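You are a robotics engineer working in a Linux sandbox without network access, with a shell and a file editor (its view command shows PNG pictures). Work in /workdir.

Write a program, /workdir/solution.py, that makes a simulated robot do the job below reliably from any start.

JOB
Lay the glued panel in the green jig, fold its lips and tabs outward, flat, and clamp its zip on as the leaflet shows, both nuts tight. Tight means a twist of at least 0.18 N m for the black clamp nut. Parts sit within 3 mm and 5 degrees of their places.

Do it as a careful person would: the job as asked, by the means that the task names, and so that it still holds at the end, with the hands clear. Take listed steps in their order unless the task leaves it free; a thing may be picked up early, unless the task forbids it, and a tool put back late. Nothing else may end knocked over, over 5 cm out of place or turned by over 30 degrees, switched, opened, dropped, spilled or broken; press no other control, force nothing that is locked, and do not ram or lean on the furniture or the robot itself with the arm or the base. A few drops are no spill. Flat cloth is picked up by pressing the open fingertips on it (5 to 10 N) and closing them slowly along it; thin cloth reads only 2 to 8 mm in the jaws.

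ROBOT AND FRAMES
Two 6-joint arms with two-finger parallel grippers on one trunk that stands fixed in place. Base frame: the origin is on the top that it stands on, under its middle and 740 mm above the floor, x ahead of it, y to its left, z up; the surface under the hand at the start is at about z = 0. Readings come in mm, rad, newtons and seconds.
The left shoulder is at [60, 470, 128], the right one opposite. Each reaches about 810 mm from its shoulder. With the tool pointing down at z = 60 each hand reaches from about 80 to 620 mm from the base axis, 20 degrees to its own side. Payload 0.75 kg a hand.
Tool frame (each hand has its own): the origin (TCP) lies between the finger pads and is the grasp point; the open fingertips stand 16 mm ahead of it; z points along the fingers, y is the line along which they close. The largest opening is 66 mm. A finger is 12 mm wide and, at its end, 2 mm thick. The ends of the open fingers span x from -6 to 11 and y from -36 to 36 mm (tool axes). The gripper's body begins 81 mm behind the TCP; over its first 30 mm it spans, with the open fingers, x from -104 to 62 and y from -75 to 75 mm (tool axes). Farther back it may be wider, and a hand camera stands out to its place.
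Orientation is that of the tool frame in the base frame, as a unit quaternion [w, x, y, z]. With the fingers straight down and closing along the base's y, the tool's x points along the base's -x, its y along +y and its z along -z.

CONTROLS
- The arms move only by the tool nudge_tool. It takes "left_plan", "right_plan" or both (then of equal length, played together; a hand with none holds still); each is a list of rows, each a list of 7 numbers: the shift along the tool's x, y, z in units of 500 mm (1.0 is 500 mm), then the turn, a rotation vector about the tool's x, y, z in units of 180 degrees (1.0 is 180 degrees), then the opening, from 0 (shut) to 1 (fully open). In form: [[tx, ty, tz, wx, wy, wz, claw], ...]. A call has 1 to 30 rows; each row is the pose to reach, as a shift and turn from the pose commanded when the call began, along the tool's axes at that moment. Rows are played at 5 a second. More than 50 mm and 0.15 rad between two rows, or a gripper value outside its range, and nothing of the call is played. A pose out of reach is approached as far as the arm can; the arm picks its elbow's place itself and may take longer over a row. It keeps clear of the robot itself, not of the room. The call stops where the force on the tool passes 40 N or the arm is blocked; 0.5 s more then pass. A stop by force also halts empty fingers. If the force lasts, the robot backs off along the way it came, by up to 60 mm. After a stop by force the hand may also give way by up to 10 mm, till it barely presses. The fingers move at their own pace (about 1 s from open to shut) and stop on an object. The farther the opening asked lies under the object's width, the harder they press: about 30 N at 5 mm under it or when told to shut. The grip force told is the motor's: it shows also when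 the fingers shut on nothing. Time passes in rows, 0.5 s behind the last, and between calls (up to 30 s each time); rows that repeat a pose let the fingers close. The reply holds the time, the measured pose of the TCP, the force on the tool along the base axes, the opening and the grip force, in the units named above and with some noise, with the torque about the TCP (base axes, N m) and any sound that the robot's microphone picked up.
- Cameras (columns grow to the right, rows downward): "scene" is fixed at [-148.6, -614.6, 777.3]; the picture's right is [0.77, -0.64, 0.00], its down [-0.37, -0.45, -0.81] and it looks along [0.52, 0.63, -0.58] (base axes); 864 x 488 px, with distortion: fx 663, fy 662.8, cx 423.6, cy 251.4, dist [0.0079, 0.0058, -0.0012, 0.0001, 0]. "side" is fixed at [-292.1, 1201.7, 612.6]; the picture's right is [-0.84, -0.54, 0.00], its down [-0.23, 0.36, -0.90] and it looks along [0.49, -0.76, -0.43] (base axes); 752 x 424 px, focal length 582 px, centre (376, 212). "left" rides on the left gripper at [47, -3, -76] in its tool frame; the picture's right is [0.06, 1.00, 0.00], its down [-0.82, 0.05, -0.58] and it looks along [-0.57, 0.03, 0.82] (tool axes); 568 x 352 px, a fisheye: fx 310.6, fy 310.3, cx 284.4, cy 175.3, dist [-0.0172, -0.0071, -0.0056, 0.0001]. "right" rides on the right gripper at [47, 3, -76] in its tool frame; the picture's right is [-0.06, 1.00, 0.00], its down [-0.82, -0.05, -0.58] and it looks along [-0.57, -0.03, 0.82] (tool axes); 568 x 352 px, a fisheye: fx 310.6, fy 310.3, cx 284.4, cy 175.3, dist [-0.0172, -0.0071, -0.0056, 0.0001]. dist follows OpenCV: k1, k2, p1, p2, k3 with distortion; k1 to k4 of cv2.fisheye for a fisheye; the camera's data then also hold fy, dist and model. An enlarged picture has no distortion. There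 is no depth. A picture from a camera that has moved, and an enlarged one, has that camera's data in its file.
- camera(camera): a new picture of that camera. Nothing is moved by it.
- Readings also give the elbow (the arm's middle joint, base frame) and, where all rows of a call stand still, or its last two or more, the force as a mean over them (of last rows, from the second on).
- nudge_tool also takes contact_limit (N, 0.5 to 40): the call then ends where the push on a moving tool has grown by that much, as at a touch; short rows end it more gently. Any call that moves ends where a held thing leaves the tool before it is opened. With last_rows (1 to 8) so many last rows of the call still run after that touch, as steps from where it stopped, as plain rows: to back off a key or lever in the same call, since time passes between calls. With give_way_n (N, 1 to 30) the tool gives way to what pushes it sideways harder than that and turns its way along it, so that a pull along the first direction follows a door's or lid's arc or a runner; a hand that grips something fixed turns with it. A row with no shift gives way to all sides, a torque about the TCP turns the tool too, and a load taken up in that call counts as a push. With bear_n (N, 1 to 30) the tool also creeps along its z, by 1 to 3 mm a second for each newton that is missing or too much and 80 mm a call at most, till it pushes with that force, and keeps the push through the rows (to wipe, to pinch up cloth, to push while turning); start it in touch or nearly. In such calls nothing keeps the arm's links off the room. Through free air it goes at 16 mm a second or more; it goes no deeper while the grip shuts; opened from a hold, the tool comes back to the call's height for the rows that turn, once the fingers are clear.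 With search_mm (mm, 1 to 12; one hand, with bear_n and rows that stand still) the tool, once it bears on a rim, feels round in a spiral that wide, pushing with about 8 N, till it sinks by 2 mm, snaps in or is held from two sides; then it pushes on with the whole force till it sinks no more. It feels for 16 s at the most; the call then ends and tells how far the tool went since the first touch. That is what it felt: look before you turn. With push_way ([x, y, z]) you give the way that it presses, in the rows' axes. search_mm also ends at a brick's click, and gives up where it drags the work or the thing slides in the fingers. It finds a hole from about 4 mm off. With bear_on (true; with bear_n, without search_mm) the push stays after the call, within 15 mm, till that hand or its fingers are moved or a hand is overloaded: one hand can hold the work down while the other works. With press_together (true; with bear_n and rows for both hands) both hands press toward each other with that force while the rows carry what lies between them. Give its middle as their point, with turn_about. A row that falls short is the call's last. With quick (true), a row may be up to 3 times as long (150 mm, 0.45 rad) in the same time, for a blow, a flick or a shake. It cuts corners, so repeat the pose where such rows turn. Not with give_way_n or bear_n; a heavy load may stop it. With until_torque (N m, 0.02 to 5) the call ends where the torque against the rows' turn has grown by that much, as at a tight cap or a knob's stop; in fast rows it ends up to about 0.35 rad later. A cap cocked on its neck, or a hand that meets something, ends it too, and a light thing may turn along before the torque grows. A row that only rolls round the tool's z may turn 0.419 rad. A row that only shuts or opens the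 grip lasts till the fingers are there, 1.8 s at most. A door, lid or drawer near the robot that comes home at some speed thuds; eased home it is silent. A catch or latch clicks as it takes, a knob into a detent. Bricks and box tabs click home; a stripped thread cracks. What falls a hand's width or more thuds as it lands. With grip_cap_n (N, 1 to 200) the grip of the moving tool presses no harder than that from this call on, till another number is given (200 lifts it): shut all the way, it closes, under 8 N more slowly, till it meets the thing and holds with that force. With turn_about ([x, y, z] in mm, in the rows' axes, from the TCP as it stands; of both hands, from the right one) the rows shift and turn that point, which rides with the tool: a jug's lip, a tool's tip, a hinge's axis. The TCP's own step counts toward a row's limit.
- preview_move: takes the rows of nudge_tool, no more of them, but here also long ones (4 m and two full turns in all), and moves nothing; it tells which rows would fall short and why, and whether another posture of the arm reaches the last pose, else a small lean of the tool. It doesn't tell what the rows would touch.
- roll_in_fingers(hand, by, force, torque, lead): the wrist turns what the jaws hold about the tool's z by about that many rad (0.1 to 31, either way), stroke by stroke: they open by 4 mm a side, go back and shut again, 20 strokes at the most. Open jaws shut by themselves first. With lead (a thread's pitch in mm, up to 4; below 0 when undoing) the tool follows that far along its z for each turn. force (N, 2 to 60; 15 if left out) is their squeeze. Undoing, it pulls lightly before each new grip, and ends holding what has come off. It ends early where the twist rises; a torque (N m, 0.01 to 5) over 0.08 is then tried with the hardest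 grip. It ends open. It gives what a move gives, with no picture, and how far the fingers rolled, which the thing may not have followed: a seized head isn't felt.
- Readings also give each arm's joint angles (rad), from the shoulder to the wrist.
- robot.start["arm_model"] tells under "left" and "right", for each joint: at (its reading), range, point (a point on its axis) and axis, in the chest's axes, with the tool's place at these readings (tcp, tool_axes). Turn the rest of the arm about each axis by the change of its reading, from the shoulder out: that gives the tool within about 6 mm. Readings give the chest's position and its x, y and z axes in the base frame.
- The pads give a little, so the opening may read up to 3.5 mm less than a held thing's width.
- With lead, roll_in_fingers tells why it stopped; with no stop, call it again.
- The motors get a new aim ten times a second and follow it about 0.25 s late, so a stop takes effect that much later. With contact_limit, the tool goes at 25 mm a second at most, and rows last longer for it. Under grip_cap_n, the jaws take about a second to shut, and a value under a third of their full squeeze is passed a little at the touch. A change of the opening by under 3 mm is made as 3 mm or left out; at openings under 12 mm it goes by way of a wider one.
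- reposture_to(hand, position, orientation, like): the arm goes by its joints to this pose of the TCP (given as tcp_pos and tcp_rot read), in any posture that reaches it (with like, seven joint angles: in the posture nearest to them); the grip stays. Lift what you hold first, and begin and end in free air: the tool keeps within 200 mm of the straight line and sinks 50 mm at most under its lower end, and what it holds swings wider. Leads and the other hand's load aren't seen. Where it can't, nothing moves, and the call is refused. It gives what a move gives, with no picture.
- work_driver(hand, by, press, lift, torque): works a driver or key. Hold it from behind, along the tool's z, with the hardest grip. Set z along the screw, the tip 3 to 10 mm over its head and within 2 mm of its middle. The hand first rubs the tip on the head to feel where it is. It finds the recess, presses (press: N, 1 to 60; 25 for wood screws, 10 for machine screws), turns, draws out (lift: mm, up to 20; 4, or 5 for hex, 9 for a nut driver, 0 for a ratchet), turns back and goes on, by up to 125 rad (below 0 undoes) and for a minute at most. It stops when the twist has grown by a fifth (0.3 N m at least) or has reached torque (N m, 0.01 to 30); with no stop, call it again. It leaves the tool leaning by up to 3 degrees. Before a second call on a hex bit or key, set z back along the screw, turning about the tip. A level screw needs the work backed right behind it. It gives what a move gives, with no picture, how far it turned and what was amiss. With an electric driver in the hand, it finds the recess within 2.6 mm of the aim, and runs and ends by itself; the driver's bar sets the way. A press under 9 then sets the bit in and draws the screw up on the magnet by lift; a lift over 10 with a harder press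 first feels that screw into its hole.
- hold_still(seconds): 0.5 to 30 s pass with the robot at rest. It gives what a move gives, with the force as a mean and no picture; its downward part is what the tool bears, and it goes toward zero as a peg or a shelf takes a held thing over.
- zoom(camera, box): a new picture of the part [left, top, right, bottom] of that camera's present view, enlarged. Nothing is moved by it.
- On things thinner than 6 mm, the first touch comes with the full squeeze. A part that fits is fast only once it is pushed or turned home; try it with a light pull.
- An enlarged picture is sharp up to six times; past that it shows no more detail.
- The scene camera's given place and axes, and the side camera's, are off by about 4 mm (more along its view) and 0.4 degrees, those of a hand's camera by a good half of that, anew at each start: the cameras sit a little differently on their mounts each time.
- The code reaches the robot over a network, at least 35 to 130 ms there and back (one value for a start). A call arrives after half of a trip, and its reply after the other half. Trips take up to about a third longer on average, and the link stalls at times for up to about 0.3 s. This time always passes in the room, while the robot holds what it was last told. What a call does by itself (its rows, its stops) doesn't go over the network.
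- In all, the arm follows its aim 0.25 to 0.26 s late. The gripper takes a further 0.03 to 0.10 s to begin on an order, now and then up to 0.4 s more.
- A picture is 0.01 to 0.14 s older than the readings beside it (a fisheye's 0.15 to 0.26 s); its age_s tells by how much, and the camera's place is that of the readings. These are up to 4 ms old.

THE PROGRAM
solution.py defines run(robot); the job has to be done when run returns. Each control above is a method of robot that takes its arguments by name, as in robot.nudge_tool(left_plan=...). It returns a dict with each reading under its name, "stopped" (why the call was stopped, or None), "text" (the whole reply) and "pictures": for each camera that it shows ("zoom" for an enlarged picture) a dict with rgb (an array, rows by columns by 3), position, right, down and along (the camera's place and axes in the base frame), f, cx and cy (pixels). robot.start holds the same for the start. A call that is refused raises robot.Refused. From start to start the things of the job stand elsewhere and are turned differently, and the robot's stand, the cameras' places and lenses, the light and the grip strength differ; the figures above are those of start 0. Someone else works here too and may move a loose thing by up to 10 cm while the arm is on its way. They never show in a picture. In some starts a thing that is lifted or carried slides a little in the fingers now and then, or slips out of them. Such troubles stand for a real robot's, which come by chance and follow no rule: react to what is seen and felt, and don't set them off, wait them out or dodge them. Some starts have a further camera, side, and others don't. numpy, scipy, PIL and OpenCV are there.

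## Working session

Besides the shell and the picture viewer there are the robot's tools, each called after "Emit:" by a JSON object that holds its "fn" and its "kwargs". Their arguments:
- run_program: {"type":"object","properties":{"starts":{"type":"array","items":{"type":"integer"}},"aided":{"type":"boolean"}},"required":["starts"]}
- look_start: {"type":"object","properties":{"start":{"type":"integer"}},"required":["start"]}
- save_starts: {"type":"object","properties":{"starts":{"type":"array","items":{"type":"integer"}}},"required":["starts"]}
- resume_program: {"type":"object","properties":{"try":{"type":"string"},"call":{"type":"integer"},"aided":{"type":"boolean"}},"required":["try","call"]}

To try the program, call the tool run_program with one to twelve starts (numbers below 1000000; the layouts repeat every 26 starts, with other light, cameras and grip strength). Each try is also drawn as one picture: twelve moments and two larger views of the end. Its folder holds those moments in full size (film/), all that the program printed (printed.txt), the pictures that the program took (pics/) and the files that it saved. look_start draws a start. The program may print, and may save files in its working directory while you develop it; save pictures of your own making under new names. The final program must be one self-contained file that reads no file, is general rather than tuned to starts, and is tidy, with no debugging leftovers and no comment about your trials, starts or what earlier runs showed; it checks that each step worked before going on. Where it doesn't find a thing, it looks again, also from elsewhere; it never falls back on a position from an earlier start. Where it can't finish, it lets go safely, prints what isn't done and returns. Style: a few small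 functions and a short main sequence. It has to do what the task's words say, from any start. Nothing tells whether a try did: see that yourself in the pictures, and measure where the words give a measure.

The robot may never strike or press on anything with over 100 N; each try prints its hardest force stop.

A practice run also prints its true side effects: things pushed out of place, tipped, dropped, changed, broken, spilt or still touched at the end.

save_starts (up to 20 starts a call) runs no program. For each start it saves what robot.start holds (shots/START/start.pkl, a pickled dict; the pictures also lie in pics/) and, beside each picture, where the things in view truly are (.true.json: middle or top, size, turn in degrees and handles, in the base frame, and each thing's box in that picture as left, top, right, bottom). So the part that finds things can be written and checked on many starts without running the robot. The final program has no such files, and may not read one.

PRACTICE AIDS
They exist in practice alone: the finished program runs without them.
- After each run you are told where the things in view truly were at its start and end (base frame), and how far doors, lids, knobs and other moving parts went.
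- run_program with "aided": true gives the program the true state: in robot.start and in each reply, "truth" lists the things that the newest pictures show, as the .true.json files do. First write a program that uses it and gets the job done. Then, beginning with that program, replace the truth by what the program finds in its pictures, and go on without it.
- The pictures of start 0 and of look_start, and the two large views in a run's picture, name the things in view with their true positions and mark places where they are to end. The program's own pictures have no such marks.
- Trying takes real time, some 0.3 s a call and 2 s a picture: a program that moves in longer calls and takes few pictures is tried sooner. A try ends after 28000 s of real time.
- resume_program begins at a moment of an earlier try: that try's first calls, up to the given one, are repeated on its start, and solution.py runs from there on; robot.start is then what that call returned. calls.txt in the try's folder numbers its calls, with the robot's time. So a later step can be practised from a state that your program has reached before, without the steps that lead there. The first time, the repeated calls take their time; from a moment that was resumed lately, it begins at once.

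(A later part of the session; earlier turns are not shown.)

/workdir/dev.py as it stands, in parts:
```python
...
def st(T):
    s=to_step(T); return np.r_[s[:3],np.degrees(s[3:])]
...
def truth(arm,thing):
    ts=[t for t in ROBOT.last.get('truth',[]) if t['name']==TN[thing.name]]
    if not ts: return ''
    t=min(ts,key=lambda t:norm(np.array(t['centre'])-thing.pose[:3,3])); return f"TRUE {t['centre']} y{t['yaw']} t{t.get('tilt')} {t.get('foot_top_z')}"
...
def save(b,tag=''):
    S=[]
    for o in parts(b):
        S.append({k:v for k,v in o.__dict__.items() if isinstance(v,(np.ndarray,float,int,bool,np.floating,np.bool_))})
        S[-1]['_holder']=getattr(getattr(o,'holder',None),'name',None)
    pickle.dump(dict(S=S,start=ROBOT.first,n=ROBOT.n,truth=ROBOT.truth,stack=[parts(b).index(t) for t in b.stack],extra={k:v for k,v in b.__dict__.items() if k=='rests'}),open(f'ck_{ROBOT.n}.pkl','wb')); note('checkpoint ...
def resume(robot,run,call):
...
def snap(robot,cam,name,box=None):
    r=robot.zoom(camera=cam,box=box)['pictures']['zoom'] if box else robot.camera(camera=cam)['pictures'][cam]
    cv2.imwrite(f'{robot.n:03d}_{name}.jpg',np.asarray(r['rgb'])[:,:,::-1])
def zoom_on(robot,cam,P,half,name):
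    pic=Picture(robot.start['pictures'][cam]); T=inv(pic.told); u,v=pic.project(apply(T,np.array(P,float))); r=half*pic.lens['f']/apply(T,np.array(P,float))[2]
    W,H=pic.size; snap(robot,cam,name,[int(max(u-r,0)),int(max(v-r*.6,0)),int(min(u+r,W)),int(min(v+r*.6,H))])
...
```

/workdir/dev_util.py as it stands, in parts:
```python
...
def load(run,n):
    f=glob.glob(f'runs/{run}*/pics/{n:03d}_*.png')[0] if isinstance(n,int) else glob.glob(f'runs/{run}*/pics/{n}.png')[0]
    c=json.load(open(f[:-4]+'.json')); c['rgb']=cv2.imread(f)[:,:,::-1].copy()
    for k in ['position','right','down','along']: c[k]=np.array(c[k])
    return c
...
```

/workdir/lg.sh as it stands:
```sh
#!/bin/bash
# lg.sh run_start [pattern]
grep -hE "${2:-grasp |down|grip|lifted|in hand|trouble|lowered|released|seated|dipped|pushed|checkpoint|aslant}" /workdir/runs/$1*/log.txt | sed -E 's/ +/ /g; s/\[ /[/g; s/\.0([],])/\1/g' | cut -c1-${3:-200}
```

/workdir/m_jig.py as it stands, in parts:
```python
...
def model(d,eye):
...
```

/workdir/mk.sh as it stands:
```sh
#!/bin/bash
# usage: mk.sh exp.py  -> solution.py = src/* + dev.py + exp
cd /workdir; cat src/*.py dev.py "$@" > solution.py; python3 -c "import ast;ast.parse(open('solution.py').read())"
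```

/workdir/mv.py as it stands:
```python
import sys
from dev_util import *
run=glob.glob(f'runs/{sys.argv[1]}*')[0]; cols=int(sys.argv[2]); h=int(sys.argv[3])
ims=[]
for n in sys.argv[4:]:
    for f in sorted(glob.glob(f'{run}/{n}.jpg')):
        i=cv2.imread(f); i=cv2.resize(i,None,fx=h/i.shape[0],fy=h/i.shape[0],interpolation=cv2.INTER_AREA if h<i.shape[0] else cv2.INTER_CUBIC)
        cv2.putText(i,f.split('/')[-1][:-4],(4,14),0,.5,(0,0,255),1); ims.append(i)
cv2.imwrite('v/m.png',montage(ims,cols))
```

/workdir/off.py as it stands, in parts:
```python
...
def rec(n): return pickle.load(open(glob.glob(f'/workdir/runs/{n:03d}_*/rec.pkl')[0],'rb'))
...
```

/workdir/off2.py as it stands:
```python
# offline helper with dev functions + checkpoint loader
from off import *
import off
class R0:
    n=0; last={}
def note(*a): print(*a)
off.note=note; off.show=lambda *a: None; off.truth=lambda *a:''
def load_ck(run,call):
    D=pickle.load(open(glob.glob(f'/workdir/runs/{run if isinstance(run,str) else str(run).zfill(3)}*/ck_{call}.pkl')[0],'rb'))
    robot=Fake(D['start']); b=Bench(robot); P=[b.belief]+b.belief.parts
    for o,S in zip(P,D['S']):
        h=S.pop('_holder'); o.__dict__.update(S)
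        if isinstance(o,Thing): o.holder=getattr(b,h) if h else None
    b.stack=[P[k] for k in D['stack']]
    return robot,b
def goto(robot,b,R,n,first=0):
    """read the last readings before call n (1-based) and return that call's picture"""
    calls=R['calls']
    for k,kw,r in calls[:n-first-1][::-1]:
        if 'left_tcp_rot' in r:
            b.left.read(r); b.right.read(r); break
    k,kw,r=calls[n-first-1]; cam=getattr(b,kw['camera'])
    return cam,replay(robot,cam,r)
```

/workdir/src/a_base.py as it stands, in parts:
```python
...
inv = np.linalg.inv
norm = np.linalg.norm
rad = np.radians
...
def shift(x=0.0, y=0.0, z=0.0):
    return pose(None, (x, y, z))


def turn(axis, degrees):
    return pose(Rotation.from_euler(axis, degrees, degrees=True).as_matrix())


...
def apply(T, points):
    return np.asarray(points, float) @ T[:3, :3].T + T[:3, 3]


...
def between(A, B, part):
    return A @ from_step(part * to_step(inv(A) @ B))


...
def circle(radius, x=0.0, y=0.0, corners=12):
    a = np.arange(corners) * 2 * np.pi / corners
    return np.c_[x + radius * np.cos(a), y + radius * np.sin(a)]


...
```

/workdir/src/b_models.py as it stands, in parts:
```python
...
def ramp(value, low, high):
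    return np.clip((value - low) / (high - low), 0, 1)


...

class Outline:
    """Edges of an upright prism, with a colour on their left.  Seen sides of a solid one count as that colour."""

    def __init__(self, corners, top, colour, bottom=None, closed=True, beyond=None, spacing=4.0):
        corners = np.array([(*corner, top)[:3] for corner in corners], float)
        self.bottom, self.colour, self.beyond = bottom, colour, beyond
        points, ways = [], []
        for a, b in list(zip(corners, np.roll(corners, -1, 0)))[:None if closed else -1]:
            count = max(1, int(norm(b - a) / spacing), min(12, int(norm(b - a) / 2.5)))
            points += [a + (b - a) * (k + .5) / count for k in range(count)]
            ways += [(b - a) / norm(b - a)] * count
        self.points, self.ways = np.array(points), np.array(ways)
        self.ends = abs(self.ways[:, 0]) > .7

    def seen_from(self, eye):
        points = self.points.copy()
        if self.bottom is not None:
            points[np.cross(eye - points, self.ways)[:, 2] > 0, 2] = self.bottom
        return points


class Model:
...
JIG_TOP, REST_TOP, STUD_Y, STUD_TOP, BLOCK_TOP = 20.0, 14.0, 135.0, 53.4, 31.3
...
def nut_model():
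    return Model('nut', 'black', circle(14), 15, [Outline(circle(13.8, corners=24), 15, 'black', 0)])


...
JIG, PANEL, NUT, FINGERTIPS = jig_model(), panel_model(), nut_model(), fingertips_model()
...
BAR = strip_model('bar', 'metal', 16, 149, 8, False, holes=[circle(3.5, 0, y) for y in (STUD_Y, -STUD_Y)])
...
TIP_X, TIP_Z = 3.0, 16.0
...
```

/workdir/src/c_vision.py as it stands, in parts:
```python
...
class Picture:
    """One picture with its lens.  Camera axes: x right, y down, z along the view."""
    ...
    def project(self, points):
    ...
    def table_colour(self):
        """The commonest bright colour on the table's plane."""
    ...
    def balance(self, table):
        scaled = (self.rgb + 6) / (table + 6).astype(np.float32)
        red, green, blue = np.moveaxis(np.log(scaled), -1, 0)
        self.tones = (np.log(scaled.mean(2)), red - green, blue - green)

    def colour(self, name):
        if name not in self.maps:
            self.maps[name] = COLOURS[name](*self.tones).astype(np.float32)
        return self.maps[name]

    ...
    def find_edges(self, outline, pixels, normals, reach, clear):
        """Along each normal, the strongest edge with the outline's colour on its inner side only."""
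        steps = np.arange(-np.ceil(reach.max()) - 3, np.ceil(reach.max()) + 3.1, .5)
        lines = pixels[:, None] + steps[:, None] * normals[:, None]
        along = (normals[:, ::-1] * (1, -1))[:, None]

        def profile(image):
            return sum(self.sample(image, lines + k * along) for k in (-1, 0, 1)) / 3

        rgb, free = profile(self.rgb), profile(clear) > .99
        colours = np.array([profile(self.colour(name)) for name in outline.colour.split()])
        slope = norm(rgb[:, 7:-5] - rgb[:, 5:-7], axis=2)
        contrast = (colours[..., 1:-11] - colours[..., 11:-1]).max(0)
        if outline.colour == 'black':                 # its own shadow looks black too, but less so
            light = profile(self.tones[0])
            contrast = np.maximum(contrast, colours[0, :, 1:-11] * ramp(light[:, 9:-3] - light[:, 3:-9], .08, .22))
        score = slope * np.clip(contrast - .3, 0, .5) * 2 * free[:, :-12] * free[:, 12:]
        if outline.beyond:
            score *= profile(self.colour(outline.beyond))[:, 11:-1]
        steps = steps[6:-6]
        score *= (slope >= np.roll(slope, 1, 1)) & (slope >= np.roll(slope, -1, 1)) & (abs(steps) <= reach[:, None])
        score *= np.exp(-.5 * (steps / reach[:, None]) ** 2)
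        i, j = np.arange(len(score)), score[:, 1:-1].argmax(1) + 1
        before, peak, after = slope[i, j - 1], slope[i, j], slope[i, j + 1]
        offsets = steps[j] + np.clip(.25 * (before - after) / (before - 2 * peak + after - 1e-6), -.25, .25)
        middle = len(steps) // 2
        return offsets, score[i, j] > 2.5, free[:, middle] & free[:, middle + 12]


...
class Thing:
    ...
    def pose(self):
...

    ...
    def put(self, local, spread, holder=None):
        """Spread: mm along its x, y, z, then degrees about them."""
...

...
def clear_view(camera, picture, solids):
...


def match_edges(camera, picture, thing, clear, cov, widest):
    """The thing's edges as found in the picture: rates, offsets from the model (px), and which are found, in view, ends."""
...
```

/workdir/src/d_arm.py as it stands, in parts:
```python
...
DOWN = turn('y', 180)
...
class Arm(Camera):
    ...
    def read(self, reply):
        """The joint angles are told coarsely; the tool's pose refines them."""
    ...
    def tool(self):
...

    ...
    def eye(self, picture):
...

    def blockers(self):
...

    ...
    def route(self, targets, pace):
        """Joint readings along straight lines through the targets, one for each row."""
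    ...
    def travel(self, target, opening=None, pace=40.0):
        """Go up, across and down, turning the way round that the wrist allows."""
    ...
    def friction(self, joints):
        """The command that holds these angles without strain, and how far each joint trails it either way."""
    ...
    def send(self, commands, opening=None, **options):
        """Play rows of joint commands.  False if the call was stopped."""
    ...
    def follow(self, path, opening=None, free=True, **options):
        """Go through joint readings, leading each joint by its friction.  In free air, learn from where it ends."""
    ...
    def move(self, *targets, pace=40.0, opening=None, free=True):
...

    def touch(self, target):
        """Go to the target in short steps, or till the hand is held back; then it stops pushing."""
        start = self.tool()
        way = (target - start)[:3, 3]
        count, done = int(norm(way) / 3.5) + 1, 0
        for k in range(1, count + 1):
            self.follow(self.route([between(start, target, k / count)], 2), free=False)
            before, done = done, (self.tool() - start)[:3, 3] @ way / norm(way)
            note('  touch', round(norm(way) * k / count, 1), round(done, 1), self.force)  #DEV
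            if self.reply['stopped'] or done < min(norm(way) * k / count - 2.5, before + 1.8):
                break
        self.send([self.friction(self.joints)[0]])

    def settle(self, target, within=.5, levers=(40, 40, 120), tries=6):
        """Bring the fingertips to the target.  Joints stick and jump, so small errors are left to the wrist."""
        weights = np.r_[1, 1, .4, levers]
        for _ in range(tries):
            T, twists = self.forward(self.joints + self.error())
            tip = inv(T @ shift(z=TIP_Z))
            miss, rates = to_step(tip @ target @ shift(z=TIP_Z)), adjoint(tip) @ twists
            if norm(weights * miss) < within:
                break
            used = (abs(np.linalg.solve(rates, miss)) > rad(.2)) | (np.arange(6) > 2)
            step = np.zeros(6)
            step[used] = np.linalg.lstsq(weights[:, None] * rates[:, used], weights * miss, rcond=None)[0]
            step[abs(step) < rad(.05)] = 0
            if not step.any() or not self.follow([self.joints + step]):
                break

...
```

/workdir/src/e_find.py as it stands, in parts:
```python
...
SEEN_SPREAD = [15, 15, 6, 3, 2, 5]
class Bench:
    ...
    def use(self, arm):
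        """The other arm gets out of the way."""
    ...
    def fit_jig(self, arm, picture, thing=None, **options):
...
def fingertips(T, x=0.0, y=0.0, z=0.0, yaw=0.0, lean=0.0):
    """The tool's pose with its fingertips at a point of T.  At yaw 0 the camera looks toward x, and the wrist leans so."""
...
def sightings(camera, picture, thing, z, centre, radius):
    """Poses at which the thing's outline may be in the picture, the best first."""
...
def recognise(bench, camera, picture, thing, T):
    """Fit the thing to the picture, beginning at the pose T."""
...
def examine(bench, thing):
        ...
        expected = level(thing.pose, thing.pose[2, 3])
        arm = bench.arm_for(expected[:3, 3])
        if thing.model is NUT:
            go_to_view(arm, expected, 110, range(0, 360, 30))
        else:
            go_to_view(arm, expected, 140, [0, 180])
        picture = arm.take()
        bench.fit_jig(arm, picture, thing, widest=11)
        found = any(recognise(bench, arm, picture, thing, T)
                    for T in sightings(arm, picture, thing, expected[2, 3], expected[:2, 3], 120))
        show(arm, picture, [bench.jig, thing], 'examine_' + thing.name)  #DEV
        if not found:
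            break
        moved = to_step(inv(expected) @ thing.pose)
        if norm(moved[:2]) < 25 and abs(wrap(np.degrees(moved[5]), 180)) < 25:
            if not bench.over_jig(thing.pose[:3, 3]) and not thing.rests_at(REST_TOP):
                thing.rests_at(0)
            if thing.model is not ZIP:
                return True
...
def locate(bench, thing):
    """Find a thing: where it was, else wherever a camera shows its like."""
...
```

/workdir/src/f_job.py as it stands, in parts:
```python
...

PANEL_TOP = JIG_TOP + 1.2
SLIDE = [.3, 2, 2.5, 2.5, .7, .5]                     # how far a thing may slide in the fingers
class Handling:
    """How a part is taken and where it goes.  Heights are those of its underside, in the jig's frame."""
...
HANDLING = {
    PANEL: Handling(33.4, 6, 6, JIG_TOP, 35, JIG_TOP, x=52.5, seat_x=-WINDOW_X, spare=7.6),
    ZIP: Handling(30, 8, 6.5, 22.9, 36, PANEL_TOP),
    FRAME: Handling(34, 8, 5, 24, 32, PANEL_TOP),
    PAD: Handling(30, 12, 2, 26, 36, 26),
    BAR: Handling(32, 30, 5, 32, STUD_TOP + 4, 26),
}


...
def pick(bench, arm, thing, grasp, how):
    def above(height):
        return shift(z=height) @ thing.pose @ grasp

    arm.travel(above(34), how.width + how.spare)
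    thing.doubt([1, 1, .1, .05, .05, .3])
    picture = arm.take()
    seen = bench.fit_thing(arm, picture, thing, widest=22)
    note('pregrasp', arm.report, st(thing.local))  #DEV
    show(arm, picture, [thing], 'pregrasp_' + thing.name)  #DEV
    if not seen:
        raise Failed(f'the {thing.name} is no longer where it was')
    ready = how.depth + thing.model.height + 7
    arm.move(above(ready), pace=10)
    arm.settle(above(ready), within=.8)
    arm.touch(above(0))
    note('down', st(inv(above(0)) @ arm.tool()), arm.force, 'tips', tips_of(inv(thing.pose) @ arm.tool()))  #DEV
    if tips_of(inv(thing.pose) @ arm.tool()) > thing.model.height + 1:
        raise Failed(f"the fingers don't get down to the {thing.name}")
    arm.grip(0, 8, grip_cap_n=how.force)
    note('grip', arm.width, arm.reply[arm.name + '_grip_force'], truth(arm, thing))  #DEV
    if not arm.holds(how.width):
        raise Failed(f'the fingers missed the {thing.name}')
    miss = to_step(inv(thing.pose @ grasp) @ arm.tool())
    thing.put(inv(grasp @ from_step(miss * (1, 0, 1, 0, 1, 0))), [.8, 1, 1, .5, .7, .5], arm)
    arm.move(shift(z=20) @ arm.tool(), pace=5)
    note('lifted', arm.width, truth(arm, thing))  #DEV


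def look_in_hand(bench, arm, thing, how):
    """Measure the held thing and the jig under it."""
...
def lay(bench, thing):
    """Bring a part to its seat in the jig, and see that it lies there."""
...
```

View /workdir/v/m.png

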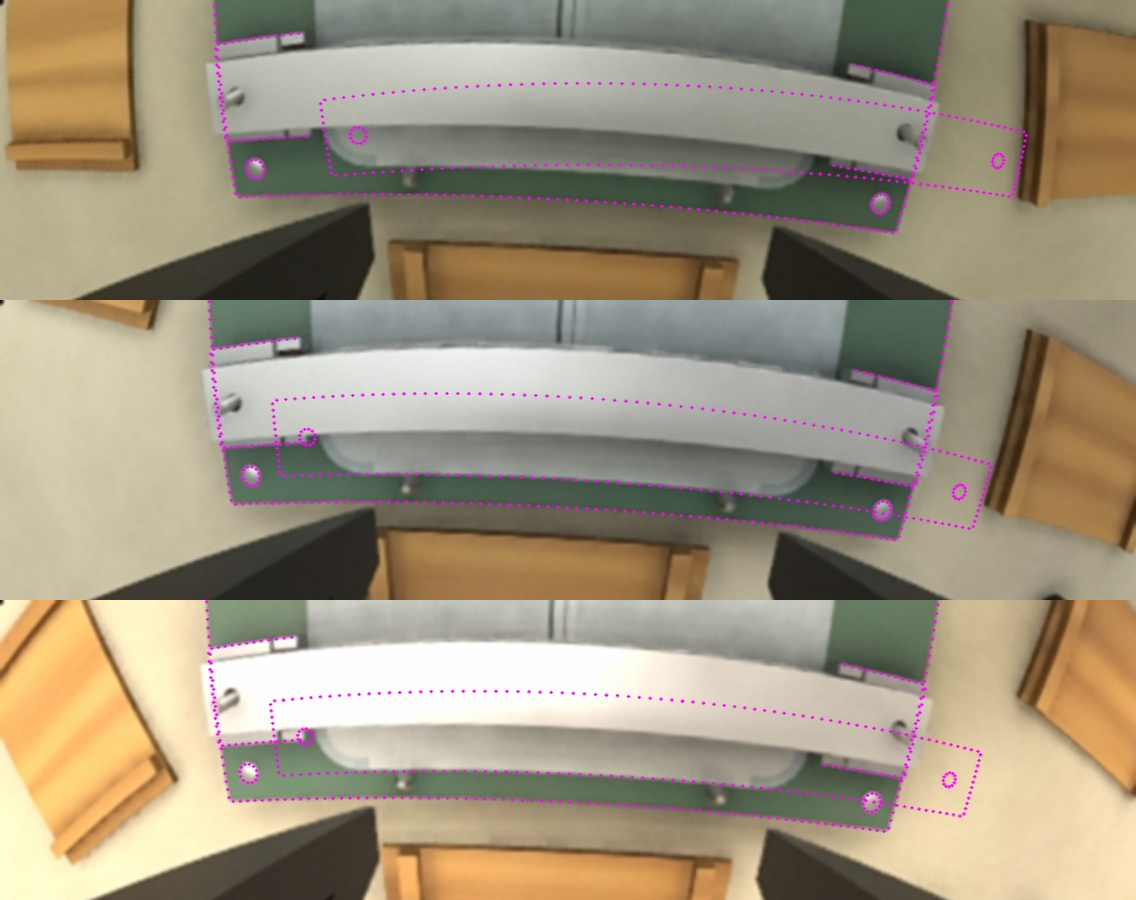

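```bash
cd /workdir; python3 - <<'E'
p='src/c_vision.py'; s=open(p).read()
s=s.replace("""        if outline.colour == 'black':                 # its own shadow looks black too, but less so
            light = profile(self.tones[0])
            contrast = np.maximum(contrast, colours[0, :, 1:-11] * ramp(light[:, 9:-3] - light[:, 3:-9], .08, .22))
""","""        if outline.colour in SHADES:
            light = profile(self.tones[0]) * SHADES[outline.colour]
            contrast = np.maximum(contrast, colours[0, :, 1:-11] * ramp(light[:, 3:-9] - light[:, 9:-3], .08, .22))
""")
open(p,'w').write(s)
p='src/b_models.py'; s=open(p).read()
s=s.replace("""

class Outline:""","""SHADES = {'black': -1, 'metal': 1}                    # darker than its own shadow; lighter than the grey panel


class Outline:""",1)
open(p,'w').write(s)
p='src/e_find.py'; s=open(p).read()
s=s.replace("""        found = any(recognise(bench, arm, picture, thing, T)
                    for T in sightings(arm, picture, thing, expected[2, 3], expected[:2, 3], 120))
""","""        guesses = [expected] * (thing.model is BAR) + sightings(arm, picture, thing, expected[2, 3], expected[:2, 3], 120)
        found = any(recognise(bench, arm, picture, thing, T) for T in guesses)
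""")
open(p,'w').write(s)
p='src/d_arm.py'; s=open(p).read()
s=s.replace("""        count, done = int(norm(way) / 3.5) + 1, 0
""","""        count, done = int(norm(way) / 3.5) + 1, 0
        slack = rad(.7) * norm((start[:3, 3] - self.pivots[0])[:2])
""").replace("k / count - 2.5, before + 1.8)","k / count - slack, before + 1.8)")
open(p,'w').write(s)
E
cat > m3.py <<'E'
from off2 import *
for s,ck,n in ((1,183,219),(2,194,255),(3,213,275),(6,213,254)):
    R=pickle.load(open(f'runs/040_start{s}/rec.pkl','rb')); robot,b=load_ck(f'040_start{s}',ck)
    cam,pic=goto(robot,b,R,n); t=b.bar; seat=b.jig.pose@shift(z=32); t.put(seat,SEEN_SPREAD)
    b.fit_jig(cam,pic,t,widest=11); recognise(b,cam,pic,t,seat@shift(2,-2,3)); print(st(inv(b.jig.pose)@t.pose))
E
python3 m3.py; ./lg.sh 040_start3 '.' 150 | sed -n '/grasp pad/,/down/p'
```

```text
jig 0.4 87/87 e40/40 s0.02
recognise bar left 0.8 189/196 e34/40 s-0.17 True [335.21 109.48  31.24   0.88   0.     0.22]
[-0.7  -2.15 31.21  0.89 -0.01  0.3 ]
jig 0.2 85/85 e39/39 s-0.03
recognise bar left 0.8 189/196 e34/40 s-0.17 True [329.04 118.89  31.13   0.71  -0.13   1.41]
[ 0.4  -1.9  31.08  0.72 -0.14  0.25]
jig 0.6 86/86 e39/39 s-0.01
recognise bar left 0.7 189/196 e36/40 s-0.10 True [332.54 116.48  30.86   0.74   0.32   0.68]
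[-0.17 -1.02 30.84  0.74  0.31  0.56]
jig 0.1 80/84 e37/39 s-0.01
recognise bar left 0.7 190/196 e36/40 s-0.13 True [337.28 110.42  31.22   0.47  -0.27  -0.32]
[-1.11 -0.49 31.2   0.48 -0.27  0.14]
[185] grasp pad left 0 -90 0 30
[187] pregrasp 0.1 87/88 e12/12 s0.00 [425.59 100.71 13.98 0. -0.01 -0.54]
[190] touch 3.4 3.2 [4.1 -2.8 3.8]
[191] touch 6.9 6.8 [-13.7 11.7 0.8]
[192] touch 10.3 7.7 [-5.7 4.7 2.1]
[193] down [0.05 0.8 -5.98 -0.33 -0.16 -0.11] [1.1 -0.8 -2. ] tips 3.963174352678571
```

```bash
cd /workdir; python3 - <<'E'
p='src/d_arm.py'; s=open(p).read()
a=s.index("    def touch("); b=s.index("    def settle(")
s=s[:a]+'''    def touch(self, target):
        """Go to the target in short steps, or till the hand is held back; then it stops pushing."""
        start = self.tool()
        way, slack = (target - start)[:3, 3], rad(.7) * norm((start[:3, 3] - self.pivots[0])[:2])
        aim = done = 0
        while done < norm(way) - 1:
            aim += min(3.5, norm(way) - done)
            self.follow(self.route([between(start, target, aim / norm(way))], 2), free=False)
            before, done = done, (self.tool() - start)[:3, 3] @ way / norm(way)
            note('  touch', round(aim, 1), round(done, 1), self.force)  #DEV
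            if self.reply['stopped'] or (aim - done > slack and done - before < 1.8):
                break
        self.send([self.friction(self.joints)[0]])

'''+s[b:]
open(p,'w').write(s)
p='src/f_job.py'; s=open(p).read()
s=s.replace("> thing.model.height + 1:","> thing.model.height / 2 + 1.5:")
s=s.replace("""    BAR: Handling(32, 30, 5, 32, STUD_TOP + 4, 26),
""","""    BAR: Handling(32, 30, 5, 32, STUD_TOP + 4, 26),
    NUT: Handling(28, 20, -3.5, BAR_TOP, STUD_TOP + 4, BAR_TOP),
""").replace("PANEL_TOP = JIG_TOP + 1.2","PANEL_TOP, BAR_TOP = JIG_TOP + 1.2, 40.0")
open(p,'w').write(s)
E
cat > e8.py <<'E'
def main(robot):
    b=resume(robot,'040_start1',183)
    lay(b,b.bar); save(b,'bar')
    nut=b.nuts[0]; how=HANDLING[NUT]
    locate(b,nut); note('nut',st(nut.pose),truth(b.left,nut))
    arm=b.use(b.left)
    save(b,'nutfound')
    snap(robot,'left','nut',[200,60,370,170])
E
./mk.sh e8.py
```

```text
(no output)
```

Emit:
{"fn": "resume_program", "kwargs": {"try": "040_start1", "call": 183, "aided": true}}

```text
start 1: the program ran to its end; ended at 413 s after 47 calls; force stops 0; side effects: none; picture: runs/041_start1/film.png
truly, at the start (base frame, mm): glued purse panel middle [335.0, 416.0, 15.0], turned -88.0 degrees; black zip middle [317.0, -147.0, 17.0], turned 34.0 degrees; white stiffener frame middle [354.0, -202.0, 15.0], turned 34.0 degrees; red press pad middle [439.0, 149.0, 17.0], turned -91.0 degrees; press bar middle [503.0, 148.0, 18.0], turned -91.0 degrees; black clamp nut middle [133.0, 341.0, 8.0], turned 90.0 degrees; black clamp nut middle [582.0, 373.0, 8.0], turned -56.0 degrees; letter e type middle [388.0, -467.0, 20.0], turned -90.0 degrees; letter r type middle [388.0, -511.0, 20.0], turned 90.0 degrees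; letter t type middle [442.0, -489.0, 20.0], turned -90.0 degrees; letter m type middle [442.0, -533.0, 20.0], turned -90.0 degrees; slotted plate middle [370.0, -365.0, 17.0], turned 0.0 degrees; type board middle [415.0, -555.0, 5.0], turned -90.0 degrees; plate rest middle [370.0, -365.0, 7.0], turned -90.0 degrees; leaflet middle [609.0, -555.0, 133.0], turned -90.0 degrees; lower window lip middle [359.0, 416.0, 19.0], turned to 68.0 degrees (shut 0.0, open 110.0)
truly, at the end (base frame, mm): glued purse panel middle [305.0, 115.0, 21.0], turned -90.0 degrees; black zip middle [336.0, 115.0, 25.0], turned -90.0 degrees; white stiffener frame middle [336.0, 115.0, 24.0], turned -90.0 degrees; red press pad middle [336.0, 116.0, 28.0], turned -90.0 degrees; press bar middle [336.0, 114.0, 36.0], turned -90.0 degrees; black clamp nut middle [133.0, 341.0, 8.0], turned 90.0 degrees; black clamp nut middle [582.0, 373.0, 8.0], turned -56.0 degrees; letter e type middle [388.0, -467.0, 20.0], turned -90.0 degrees; letter r type middle [388.0, -511.0, 20.0], turned 90.0 degrees; slotted plate middle [370.0, -365.0, 17.0], turned 0.0 degrees; plate rest middle [370.0, -365.0, 7.0], turned -90.0 degrees; letter t type middle [442.0, -489.0, 20.0], turned -90.0 degrees; panel rest middle [335.0, 416.0, 7.0], turned -88.0 degrees; letter m type middle [442.0, -533.0, 20.0], turned -90.0 degrees; type board middle [415.0, -555.0, 5.0], turned -90.0 degrees; lower window lip middle [328.0, 115.0, 22.0], turned to -0.0 degrees (shut 0.0, open 110.0)
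truly, parts that move: lower window lip turns from 0 (shut) to 110 (open) degrees: 68 at the start, -0 to 68 on the way, -0 at the end; upper window lip turns from 0 (shut) to 110 (open) degrees: 68 at the start, 0 to 68 on the way, -0 at the end
```

```bash
cd /workdir; ./lg.sh 041_start1 '.' 150 | grep -v touch | tail -32; python3 mv.py 041_start1 2 420 '*nut*'
```

```text
[185] recognise bar scene 0.4 196/196 e40/40 s0.16 True [502.52 143.38 14.61 0.04 -0.23 -0.98]
[185] recognise bar scene 0.8 148/196 e9/40 s0.14 False [505.18 172.48 14. -0. -0. 0. ]
[185] recognise bar scene 0.7 148/196 e8/40 s0.15 False [504.91 117.47 13.95 -0. -0. 0. ]
[187] jig 0.0 0/0 e0/0 s0.00
[187] recognise bar left 0.3 195/196 e39/40 s-0.01 True [502.61 143.74 12.93 0.67 -0.71 -0.73]
[187] grasp bar left 0 -90 0 30
[189] pregrasp 1.6 116/117 e20/20 s-0.16 [503.35 144.08 13.92 0.01 -0.04 -0.96]
[203] down [-0.03 0.52 -0.12 -0.03 -0.06 0.1 ] [1.7 -2.4 -0.8] tips -4.882844682959165
[204] grip 31.6 28.0 TRUE [504, 148, 18] y-91.0 t0 [14, 22]
[205] lifted 31.6 TRUE [502, 149, 33] y-91.0 t1 [28, 38]
[207] jig 0.4 30/30 e13/13 s-0.05
[207] in hand True 0.2 73/84 e8/8 s-0.01 [2.8 0.29 10.94 -127.17 -127.32 -0.06] in jig [-0.39 1.91 65.06 0.26 0.13 0.25] TRUE [335, 116, 69] y-90.0 t0
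[210] jig 0.4 31/31 e14/14 s-0.07
[210] in hand True 0.0 76/85 e8/8 s0.01 [2.93 0.23 11.22 127.2 127.27 0.24] in jig [0.01 0.39 57.8 -0.08 -0.15 0.12] TRUE [335, 115, 63] y-90.0 t0 [58
[219] lowered [0.69 -0.42 31.18 -0.14 -0.1 -0.01] [2.2 -3.3 0.7] TRUE [336, 114, 36] y-90.0 t0 [32, 40]
[220] released TRUE [336, 114, 36] y-90.0 t0 [32, 40]
[223] jig 0.6 86/86 e40/40 s-0.01
[223] recognise bar left 0.3 192/196 e37/40 s-0.11 True [336.38 109.62 31.06 0.85 -0.1 0.31]
[225] jig 1.1 81/81 e18/17 s-0.11
[225] aslant bar 2.9 135/196 e31/40 s-0.06 True
[225] seated? bar [0.75 -1.23 -0.74 0.18 -0.73 0.28] TRUE [336, 114, 36] y-90.0 t0 [32, 40]
[225] checkpoint bar
[227] recognise nut scene 1.0 24/24 e12/12 s-0.29 True [133.46 339.2 -0.41 -0. 0. -0. ]
[227] recognise nut scene 0.9 24/24 e12/12 s-0.28 True [583.08 371.51 -0.3 -0. 0. 0. ]
[227] recognise nut scene 0.3 8/24 e4/12 s0.05 False [738. -54. -0. -0. 0. -0.]
[227] recognise nut scene 0.3 12/24 e6/12 s-0.14 False [24. -9. -0. -0. 0. -0.]
[227] recognise nut scene 0.3 10/24 e6/12 s0.04 False [398. 562. 0. 0. 0. -0.]
[227] recognise nut scene 0.4 8/24 e2/12 s-0.01 False [738. -80. 0. 0. 0. 0.]
[229] jig 3.2 106/114 e44/50 s-0.06
[229] recognise nut left 0.1 17/24 e9/12 s-0.05 True [133.92 337.04 -2.11 -0. -0. -0. ]
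[229] nut [133.6 337.42 -0.01 -0. -0. 0. ] TRUE [133, 341, 8] y90.0 t0 [0, 15]
[229] checkpoint nutfound
```

View /workdir/v/m.png

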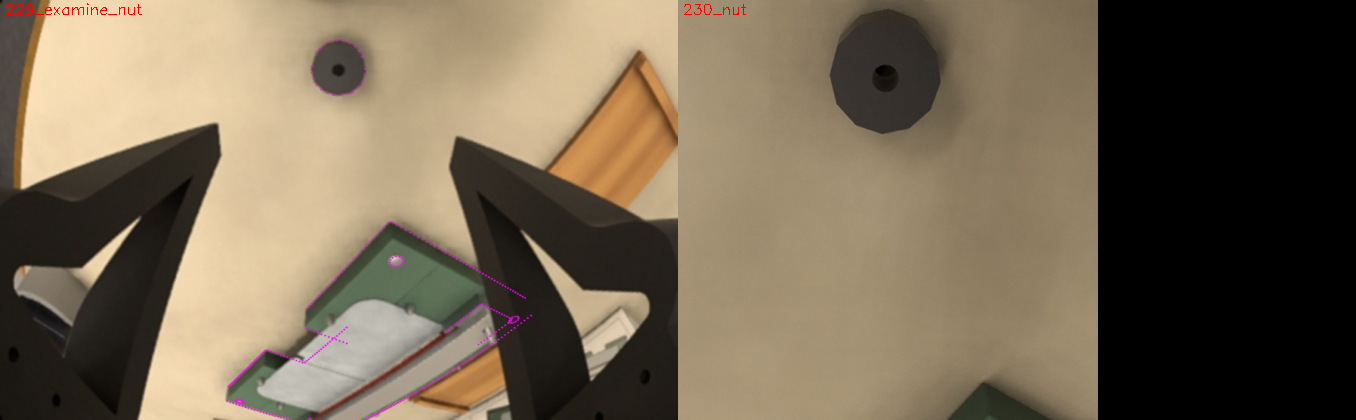

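```bash
cd /workdir; cat > m4.py <<'E'
from off2 import *
R=pickle.load(open('runs/041_start1/rec.pkl','rb')); robot,b=load_ck('041_start1',229)
cam,pic=goto(robot,b,R,229,183); t=b.nuts[0]
u,v=pic.project(apply(inv(cam.eye(pic))@t.pose,(0,0,15))).astype(int)
print(u,v,[ (x[v-8,u-8].round(2)) for x in pic.tones]); print(pic.colour('black')[v-32:v+33:2,u+6].round(1)); print(pic.tones[0][v-32:v+33:2,u+6].round(1))
print(pic.colour('black')[v+5,u-32:u+33:2].round(1))
rows,off_,found,shown,ends=match_edges(cam,pic,t,clear_view(cam,pic,cam.blockers()),b.belief.cov,2.5); print(off_,found*1)
E
python3 m4.py
```

```text
283 58 [np.float32(-0.74), np.float32(-0.04), np.float32(0.14)]
[0.  0.  0.  0.  0.  0.7 0.7 0.5 0.5 0.6 0.6 0.5 0.4 0.5 0.4 0.8 1.  0.8 0.4 0.4 0.4 0.4 0.4 0.4 0.4 0.5 0.  0.  0.  0.  0.  0.  0. ]
[-0.2 -0.2 -0.3 -0.3 -0.4 -0.9 -0.9 -0.8 -0.8 -0.8 -0.8 -0.8 -0.8 -0.8 -0.8 -0.9 -1.  -0.9 -0.8 -0.8 -0.8 -0.8 -0.8 -0.8 -0.8 -0.8 -0.5 -0.1 -0.1 -0.  -0.   0.   0.1]
[0.  0.  0.  0.  0.  0.  0.2 0.2 0.2 0.2 0.2 0.2 0.3 0.3 0.4 1.  1.  1.  0.6 0.4 0.4 0.4 0.5 0.5 0.6 0.6 0.7 0.  0.  0.  0.  0.  0. ]
[-0.14 -0.29  0.15  0.07 -0.65 -0.23 -0.45 -0.43 -0.37 -0.44 -2.75 -0.43 -0.42 -2.75 -2.75 -2.75 -2.75 -2.75 -0.42 -0.31 -0.13 -0.32 -0.22 -0.31] [1 1 1 1 1 1 1 1 1 1 0 0 1 0 0 0 0 0 1 1 1 1 1 1]
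```

```bash
cd /workdir; cat > m5.py <<'E'
from off2 import *
import json
for s in range(13):
    S=pickle.load(open(f'shots/{s}/start.pkl','rb'))
    out=[]
    for cam in ('scene','left'):
        f=glob.glob(f'shots/{s}/**/*{cam}*.true.json',recursive=True)[0]; T=json.load(open(f)); T=T if isinstance(T,list) else T.get('things',T)
        pic=Picture(S['pictures'][cam]); pic.balance(pic.table_colour())
        for t in T:
            if t['name']=='black clamp nut':
                l,tp,r,bt=[int(round(x)) for x in t['box']]
                if l<0 or tp<0 or r>=pic.size[0] or bt>=pic.size[1]: continue
                w,h=r-l,bt-tp; sl=np.s_[tp+h//4:bt-h//4+1,l+w//4:r-w//4+1]
                L=pic.tones[0][sl]; m=L>=np.percentile(L,50)
                out.append(f"{cam[0]}:"+str(np.array([np.median(x[sl][m]) for x in pic.tones]).round(2)))
    print(s,*out)
E
python3 m5.py
```

```text
0 s:[-1.09 -0.02  0.13] s:[-1.2  -0.01  0.08] l:[-1.19 -0.02  0.11]
1 s:[-1.12 -0.03  0.12] s:[-1.29 -0.03  0.11] l:[-1.21 -0.03  0.12]
2 s:[-1.16 -0.03  0.12] s:[-1.18 -0.03  0.13] l:[-1.13 -0.03  0.13] l:[-1.14 -0.03  0.13]
3 s:[-1.3  -0.03  0.12] s:[-1.26 -0.02  0.12] l:[-1.03 -0.03  0.13] l:[-0.97 -0.04  0.12]
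4 s:[-1.13 -0.02  0.11] s:[-1.19 -0.02  0.11] l:[-1.06 -0.03  0.13] l:[-1.12 -0.04  0.11]Traceback (most recent call last):
  File "/workdir/m5.py", line 11, in <module>
    l,tp,r,bt=[int(round(x)) for x in t['box']]
                                      ~^^^^^^^
KeyError: 'box'
```

```bash
cd /workdir; python3 - <<'E'
p='src/b_models.py'; s=open(p).read()
s=s.replace("""    'pale':""","""    'charcoal': lambda l, r, b: ramp(-l, .4, .6) * (1 - ramp(abs(r), .12, .22)) * ramp(np.maximum(b, -.2 * l - .15), .03, .08),
    'pale':""",1)
s=s.replace("SHADES = {'black': -1, 'metal': 1}                    # darker than its own shadow; lighter than the grey panel","SHADES = {'black': -1, 'charcoal': -1, 'metal': 1}    # darker than their own shadows; lighter than the grey panel")
s=s.replace("Model('nut', 'black', circle(14), 15, [Outline(circle(13.8, corners=24), 15, 'black', 0)])","Model('nut', 'charcoal', circle(14), 15, [Outline(circle(13.8, corners=24), 15, 'charcoal', 0)])")
open(p,'w').write(s)
E
python3 m4.py | tail -1
cat > e8.py <<'E'
def nut_grasp(yaw): return fingertips(np.eye(4), z=3.5, yaw=yaw) @ shift(TIP_X)
def main(robot):
    b=resume(robot,'041_start1',229)
    nut=b.nuts[0]; how=HANDLING[NUT]; arm=b.left
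    pick(b,arm,nut,nut_grasp(-60),how)
    seat=shift(0,STUD_Y,BAR_TOP)
    def at(z): 
        T=b.jig.pose@shift(0,STUD_Y,z)@turn('z',-60)@DOWN
        return T@shift(*-nut.local[:3,3])
    arm.travel(at(how.hover+10),pace=30); look_in_hand(b,arm,nut,how)
    arm.move(at(how.hover),pace=5)
    for _ in range(2):
        arm.settle(at(how.hover)); look_in_hand(b,arm,nut,how)
    arm.settle(at(how.hover)); save(b,'hover')
    snap(robot,'left','nut',[180,60,390,260]); zoom_on(robot,'scene',apply(b.jig.pose,(0,STUD_Y,50)),60,'scene')
    arm.touch(at(STUD_TOP-6)); note('lowered', st(inv(b.jig.pose) @ nut.pose), arm.force, truth(arm, nut))
    zoom_on(robot,'scene',apply(b.jig.pose,(0,STUD_Y,50)),60,'scene')
    save(b,'on')
    for k in range(3):
        arm.read(robot.roll_in_fingers(hand='left',by=6.28,force=15,torque=.25,lead=1.0))
        note(arm.reply['text'][:600]); note(st(inv(b.jig.pose)@arm.tool()),truth(arm,nut))
        zoom_on(robot,'scene',apply(b.jig.pose,(0,STUD_Y,50)),60,'scene')
E
./mk.sh e8.py
```

```text
[-0.14 -0.29  0.15  0.07 -0.65 -0.23 -0.45 -0.43 -0.37 -2.75 -0.35 -0.43 -0.42 -0.16 -0.33 -0.36 -0.4  -0.47 -0.42 -0.31 -0.13 -0.32 -0.22 -0.31] [1 1 1 1 1 1 1 1 1 0 1 1 1 1 1 1 1 1 1 1 1 1 1 1]
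```

Emit:
{"fn": "resume_program", "kwargs": {"try": "041_start1", "call": 229, "aided": true}}

```text
start 1: the program ran to its end; ended at 668 s after 44 calls; force stops 0; side effects: none; picture: runs/042_start1/film.png
truly, at the start (base frame, mm): glued purse panel middle [335.0, 416.0, 15.0], turned -88.0 degrees; black zip middle [317.0, -147.0, 17.0], turned 34.0 degrees; white stiffener frame middle [354.0, -202.0, 15.0], turned 34.0 degrees; red press pad middle [439.0, 149.0, 17.0], turned -91.0 degrees; press bar middle [503.0, 148.0, 18.0], turned -91.0 degrees; black clamp nut middle [133.0, 341.0, 8.0], turned 90.0 degrees; black clamp nut middle [582.0, 373.0, 8.0], turned -56.0 degrees; letter e type middle [388.0, -467.0, 20.0], turned -90.0 degrees; letter r type middle [388.0, -511.0, 20.0], turned 90.0 degrees; letter t type middle [442.0, -489.0, 20.0], turned -90.0 degrees; letter m type middle [442.0, -533.0, 20.0], turned -90.0 degrees; slotted plate middle [370.0, -365.0, 17.0], turned 0.0 degrees; type board middle [415.0, -555.0, 5.0], turned -90.0 degrees; plate rest middle [370.0, -365.0, 7.0], turned -90.0 degrees; leaflet middle [609.0, -555.0, 133.0], turned -90.0 degrees; lower window lip middle [359.0, 416.0, 19.0], turned to 68.0 degrees (shut 0.0, open 110.0)
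truly, at the end (base frame, mm): glued purse panel middle [305.0, 115.0, 21.0], turned -90.0 degrees; black zip middle [336.0, 115.0, 25.0], turned -90.0 degrees; white stiffener frame middle [336.0, 115.0, 24.0], turned -90.0 degrees; red press pad middle [335.0, 116.0, 28.0], turned -90.0 degrees; press bar middle [335.0, 114.0, 36.0], turned -90.0 degrees; black clamp nut middle [335.0, 250.0, 52.0], turned -115.0 degrees; black clamp nut middle [582.0, 373.0, 8.0], turned -56.0 degrees; panel rest middle [335.0, 416.0, 7.0], turned -88.0 degrees; bar rest middle [471.0, 148.0, 7.0], turned -91.0 degrees; letter e type middle [388.0, -467.0, 20.0], turned -90.0 degrees; letter r type middle [388.0, -511.0, 20.0], turned 90.0 degrees; slotted plate middle [370.0, -365.0, 17.0], turned 0.0 degrees; plate rest middle [370.0, -365.0, 7.0], turned -90.0 degrees; letter t type middle [442.0, -489.0, 20.0], turned -90.0 degrees; letter m type middle [442.0, -533.0, 20.0], turned -90.0 degrees; type board middle [415.0, -555.0, 5.0], turned -90.0 degrees
truly, parts that move: lower window lip turns from 0 (shut) to 110 (open) degrees: 68 at the start, 68 to 68 on the way, 68 at the end
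```

```bash
cd /workdir; cat runs/042_start1/log.txt | sed -E 's/ +/ /g' | cut -c1-420 | grep -v 'jig [0-9]'; python3 mv.py 042_start1 4 260 '*_scene*' '*_nut.jpg' '24*inhand*'
```

```text
[231] pregrasp 1.3 21/24 e11/12 s-0.27 [133.31 337. -0.05 -0. -0. -0. ]
[234] touch 3.5 2.9 [-0.3 0.7 5.5]
[235] touch 7.0 6.1 [1.3 0.1 4.8]
[236] touch 10.5 10.2 [-1.8 -0.3 5.3]
[237] touch 14.0 14.1 [-0.5 -0.5 5. ]
[238] touch 17.5 17.8 [-0.5 0.2 5.7]
[239] down [ 1.46 0.19 0.37 -0. 0.17 -0.19] [-0.7 -3.7 -2.2] tips 3.1303504817071826
[240] grip 25.5 18.3 TRUE [133.0, 341.0, 8.0] y90.0 t0 [0.0, 15.0]
[241] lifted 25.5 TRUE [132.0, 341.0, 29.0] y90.0 t1 [21.0, 36.0]
[243] in hand True 1.1 13/13 e8/8 s-0.09 [ -3.21 -0.12 20.84 -89.97 -155.84 0.11] in jig [ 0.24 135.14 65.53 0.01 0.37 -0.06] TRUE [335.0, 250.0, 75.0] y90.0 t1 [67.0, 83.0]
[251] in hand True 0.1 13/13 e8/8 s-0.04 [ -3.42 -0.09 21.18 -89.84 -155.61 0.57] in jig [ -0.04 134.93 57.44 0.28 0.35 -0.35] TRUE [335.0, 250.0, 68.0] y90.0 t1 [60.0, 75.0]
[257] in hand True 0.0 13/13 e8/8 s-0.02 [ -3.47 -0.05 21.29 -89.69 -155.35 1.18] in jig [ 0.4 135.31 58.34 0.85 0.41 0.04] TRUE [335.0, 251.0, 68.0] y90.0 t1 [61.0, 76.0]
[260] checkpoint hover
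[263] touch 3.5 3.7 [ 0.2 -1.4 4.6]
[264] touch 7.0 6.7 [ 1. -1.3 3.7]
[265] touch 10.5 10.7 [ 1.7 -0.2 4.5]
[266] lowered [ 0.33 134.83 47.21 0.99 -0.08 -0.11] [ 0.4 -0.8 -0.4] TRUE [335.0, 250.0, 57.0] y90.0 t1 [49.0, 65.0]
[267] checkpoint on
[268] t: 531.3
left_tcp_pos: [344.7, 249.6, 61.9]
left_tcp_rot: [-0.031, 0.999, 0.01, 0.04]
left_contact_force: [-0.8, -0.3, 1.9]
left_mean force: [-1.54, 0.91, 1.6]
left_wrist_torque: [0.09, 0.25, 0.11]
left_gripper_width: 65.3
left_grip_force: 0.0
left_joint angles: [0.714, 0.136, 0.0, 1.983, -0.117, 1.005, -2.346]
left_elbow: [135.9, 405.0, 417.0]
right_tcp_pos: [294.4, -460.7, 209.6]
right_tcp_rot: [0.011, -0.01, 1.0, 0.026]
right_contact_force: [-0.7, -0.3, 0.9]
right_mean force: [0.06, -0.26, 0.1]
right_wrist_torque: [0.0, 0.01, -0.03]
right_gripper_width: 65.6
right_grip_force: 0.1
right_join
[268] [ 4.52 135.9 61.52 -179.57 -11.01 -1.97] TRUE [336.0, 250.0, 53.0] y-110.0 t0 [45.0, 60.0]
[270] t: 595.9
left_tcp_pos: [335.4, 253.0, 65.6]
left_tcp_rot: [-0.033, 0.993, -0.108, 0.038]
left_contact_force: [5.4, -4.7, -0.8]
left_mean force: [5.11, -5.69, -1.09]
left_wrist_torque: [-0.23, -0.1, 0.04]
left_gripper_width: 65.6
left_grip_force: 0.0
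left_joint angles: [0.723, 0.099, 0.0, 2.019, -0.115, 1.002, -2.576]
left_elbow: [127.1, 411.0, 421.0]
right_tcp_pos: [294.4, -460.7, 209.6]
right_tcp_rot: [0.011, -0.01, 1.0, 0.026]
right_contact_force: [0.2, 0.4, -0.1]
right_mean force: [-0.25, -0.04, -0.06]
right_wrist_torque: [-0.01, 0.0, -0.03]
right_gripper_width: 65.6
right_grip_force: 0.1
r
[270] [ -5. 139.1 65.28 179.66 -10.32 2.21] TRUE [336.0, 250.0, 52.0] y-115.0 t0 [44.0, 59.0]
[272] t: 667.7
left_tcp_pos: [339.4, 250.7, 49.6]
left_tcp_rot: [0.008, 0.751, 0.658, 0.056]
left_contact_force: [-1.3, 0.2, -0.1]
left_mean force: [-1.17, 0.46, -0.55]
left_wrist_torque: [0.05, -0.05, -0.05]
left_gripper_width: 66.0
left_grip_force: 0.0
left_joint angles: [0.726, 0.14, 0.0, 2.028, -0.134, 0.949, -0.897]
left_elbow: [135.1, 403.1, 417.0]
right_tcp_pos: [294.4, -460.7, 209.6]
right_tcp_rot: [0.011, -0.01, 1.0, 0.026]
right_contact_force: [0.5, 0.1, 0.9]
right_mean force: [0.05, 0.1, 0.17]
right_wrist_torque: [0.03, 0.01, 0.02]
right_gripper_width: 65.6
right_grip_force: 0.0
right_joi
[272] [ -0.65 137.54 49.03 127.91 124.88 2.83] TRUE [335.0, 250.0, 52.0] y-115.0 t0 [44.0, 59.0]
```

View /workdir/v/m.png

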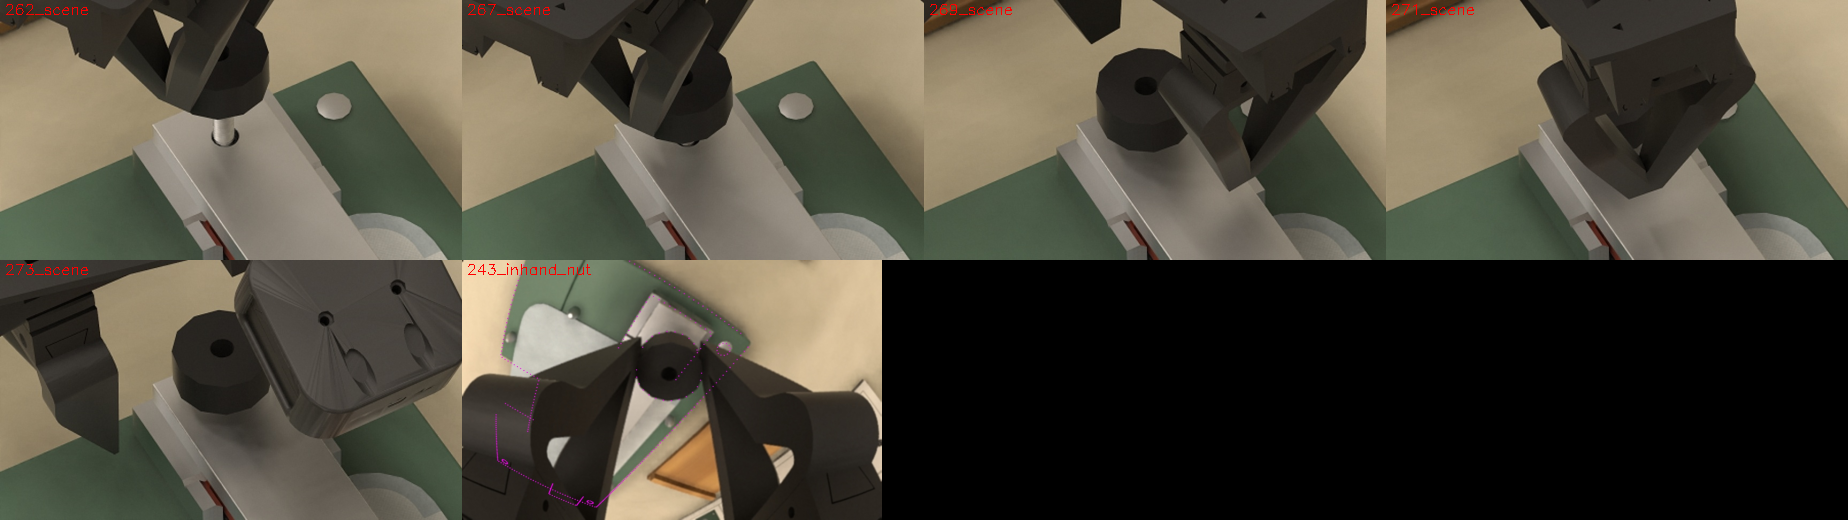

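```bash
cd /workdir; python3 - <<'E'
import pickle
R=pickle.load(open('runs/042_start1/rec.pkl','rb'))
for k,kw,r in R['calls']:
    if k=='roll_in_fingers':
        t=r['text']; print([x for x in r if not x.startswith(('left','right'))]); print(t[t.index('chest axes'):][:900]); print(r['stopped']); print('--')
E
```

```text
['stopped', 'text', 't', 'chest position', 'chest axes', 'fingers rolled', 'strokes', 'truth', 'pictures']
chest axes: [[1.0, 0.0, 0.0], [0.0, 1.0, 0.0], [0.0, 0.0, 1.0]]
fingers rolled: 3.595
strokes: 5
None
--
['stopped', 'text', 't', 'chest position', 'chest axes', 'fingers rolled', 'strokes', 'truth', 'pictures']
chest axes: [[1.0, 0.0, 0.0], [0.0, 1.0, 0.0], [0.0, 0.0, 1.0]]
fingers rolled: 6.283
strokes: 3
None
--
['stopped', 'text', 't', 'chest position', 'chest axes', 'fingers rolled', 'strokes', 'truth', 'pictures']
chest axes: [[1.0, 0.0, 0.0], [0.0, 1.0, 0.0], [0.0, 0.0, 1.0]]
fingers rolled: 0.419
strokes: 3
stopped: the twist at the wrist rose to the torque asked for
the twist at the wrist rose to the torque asked for
--
```

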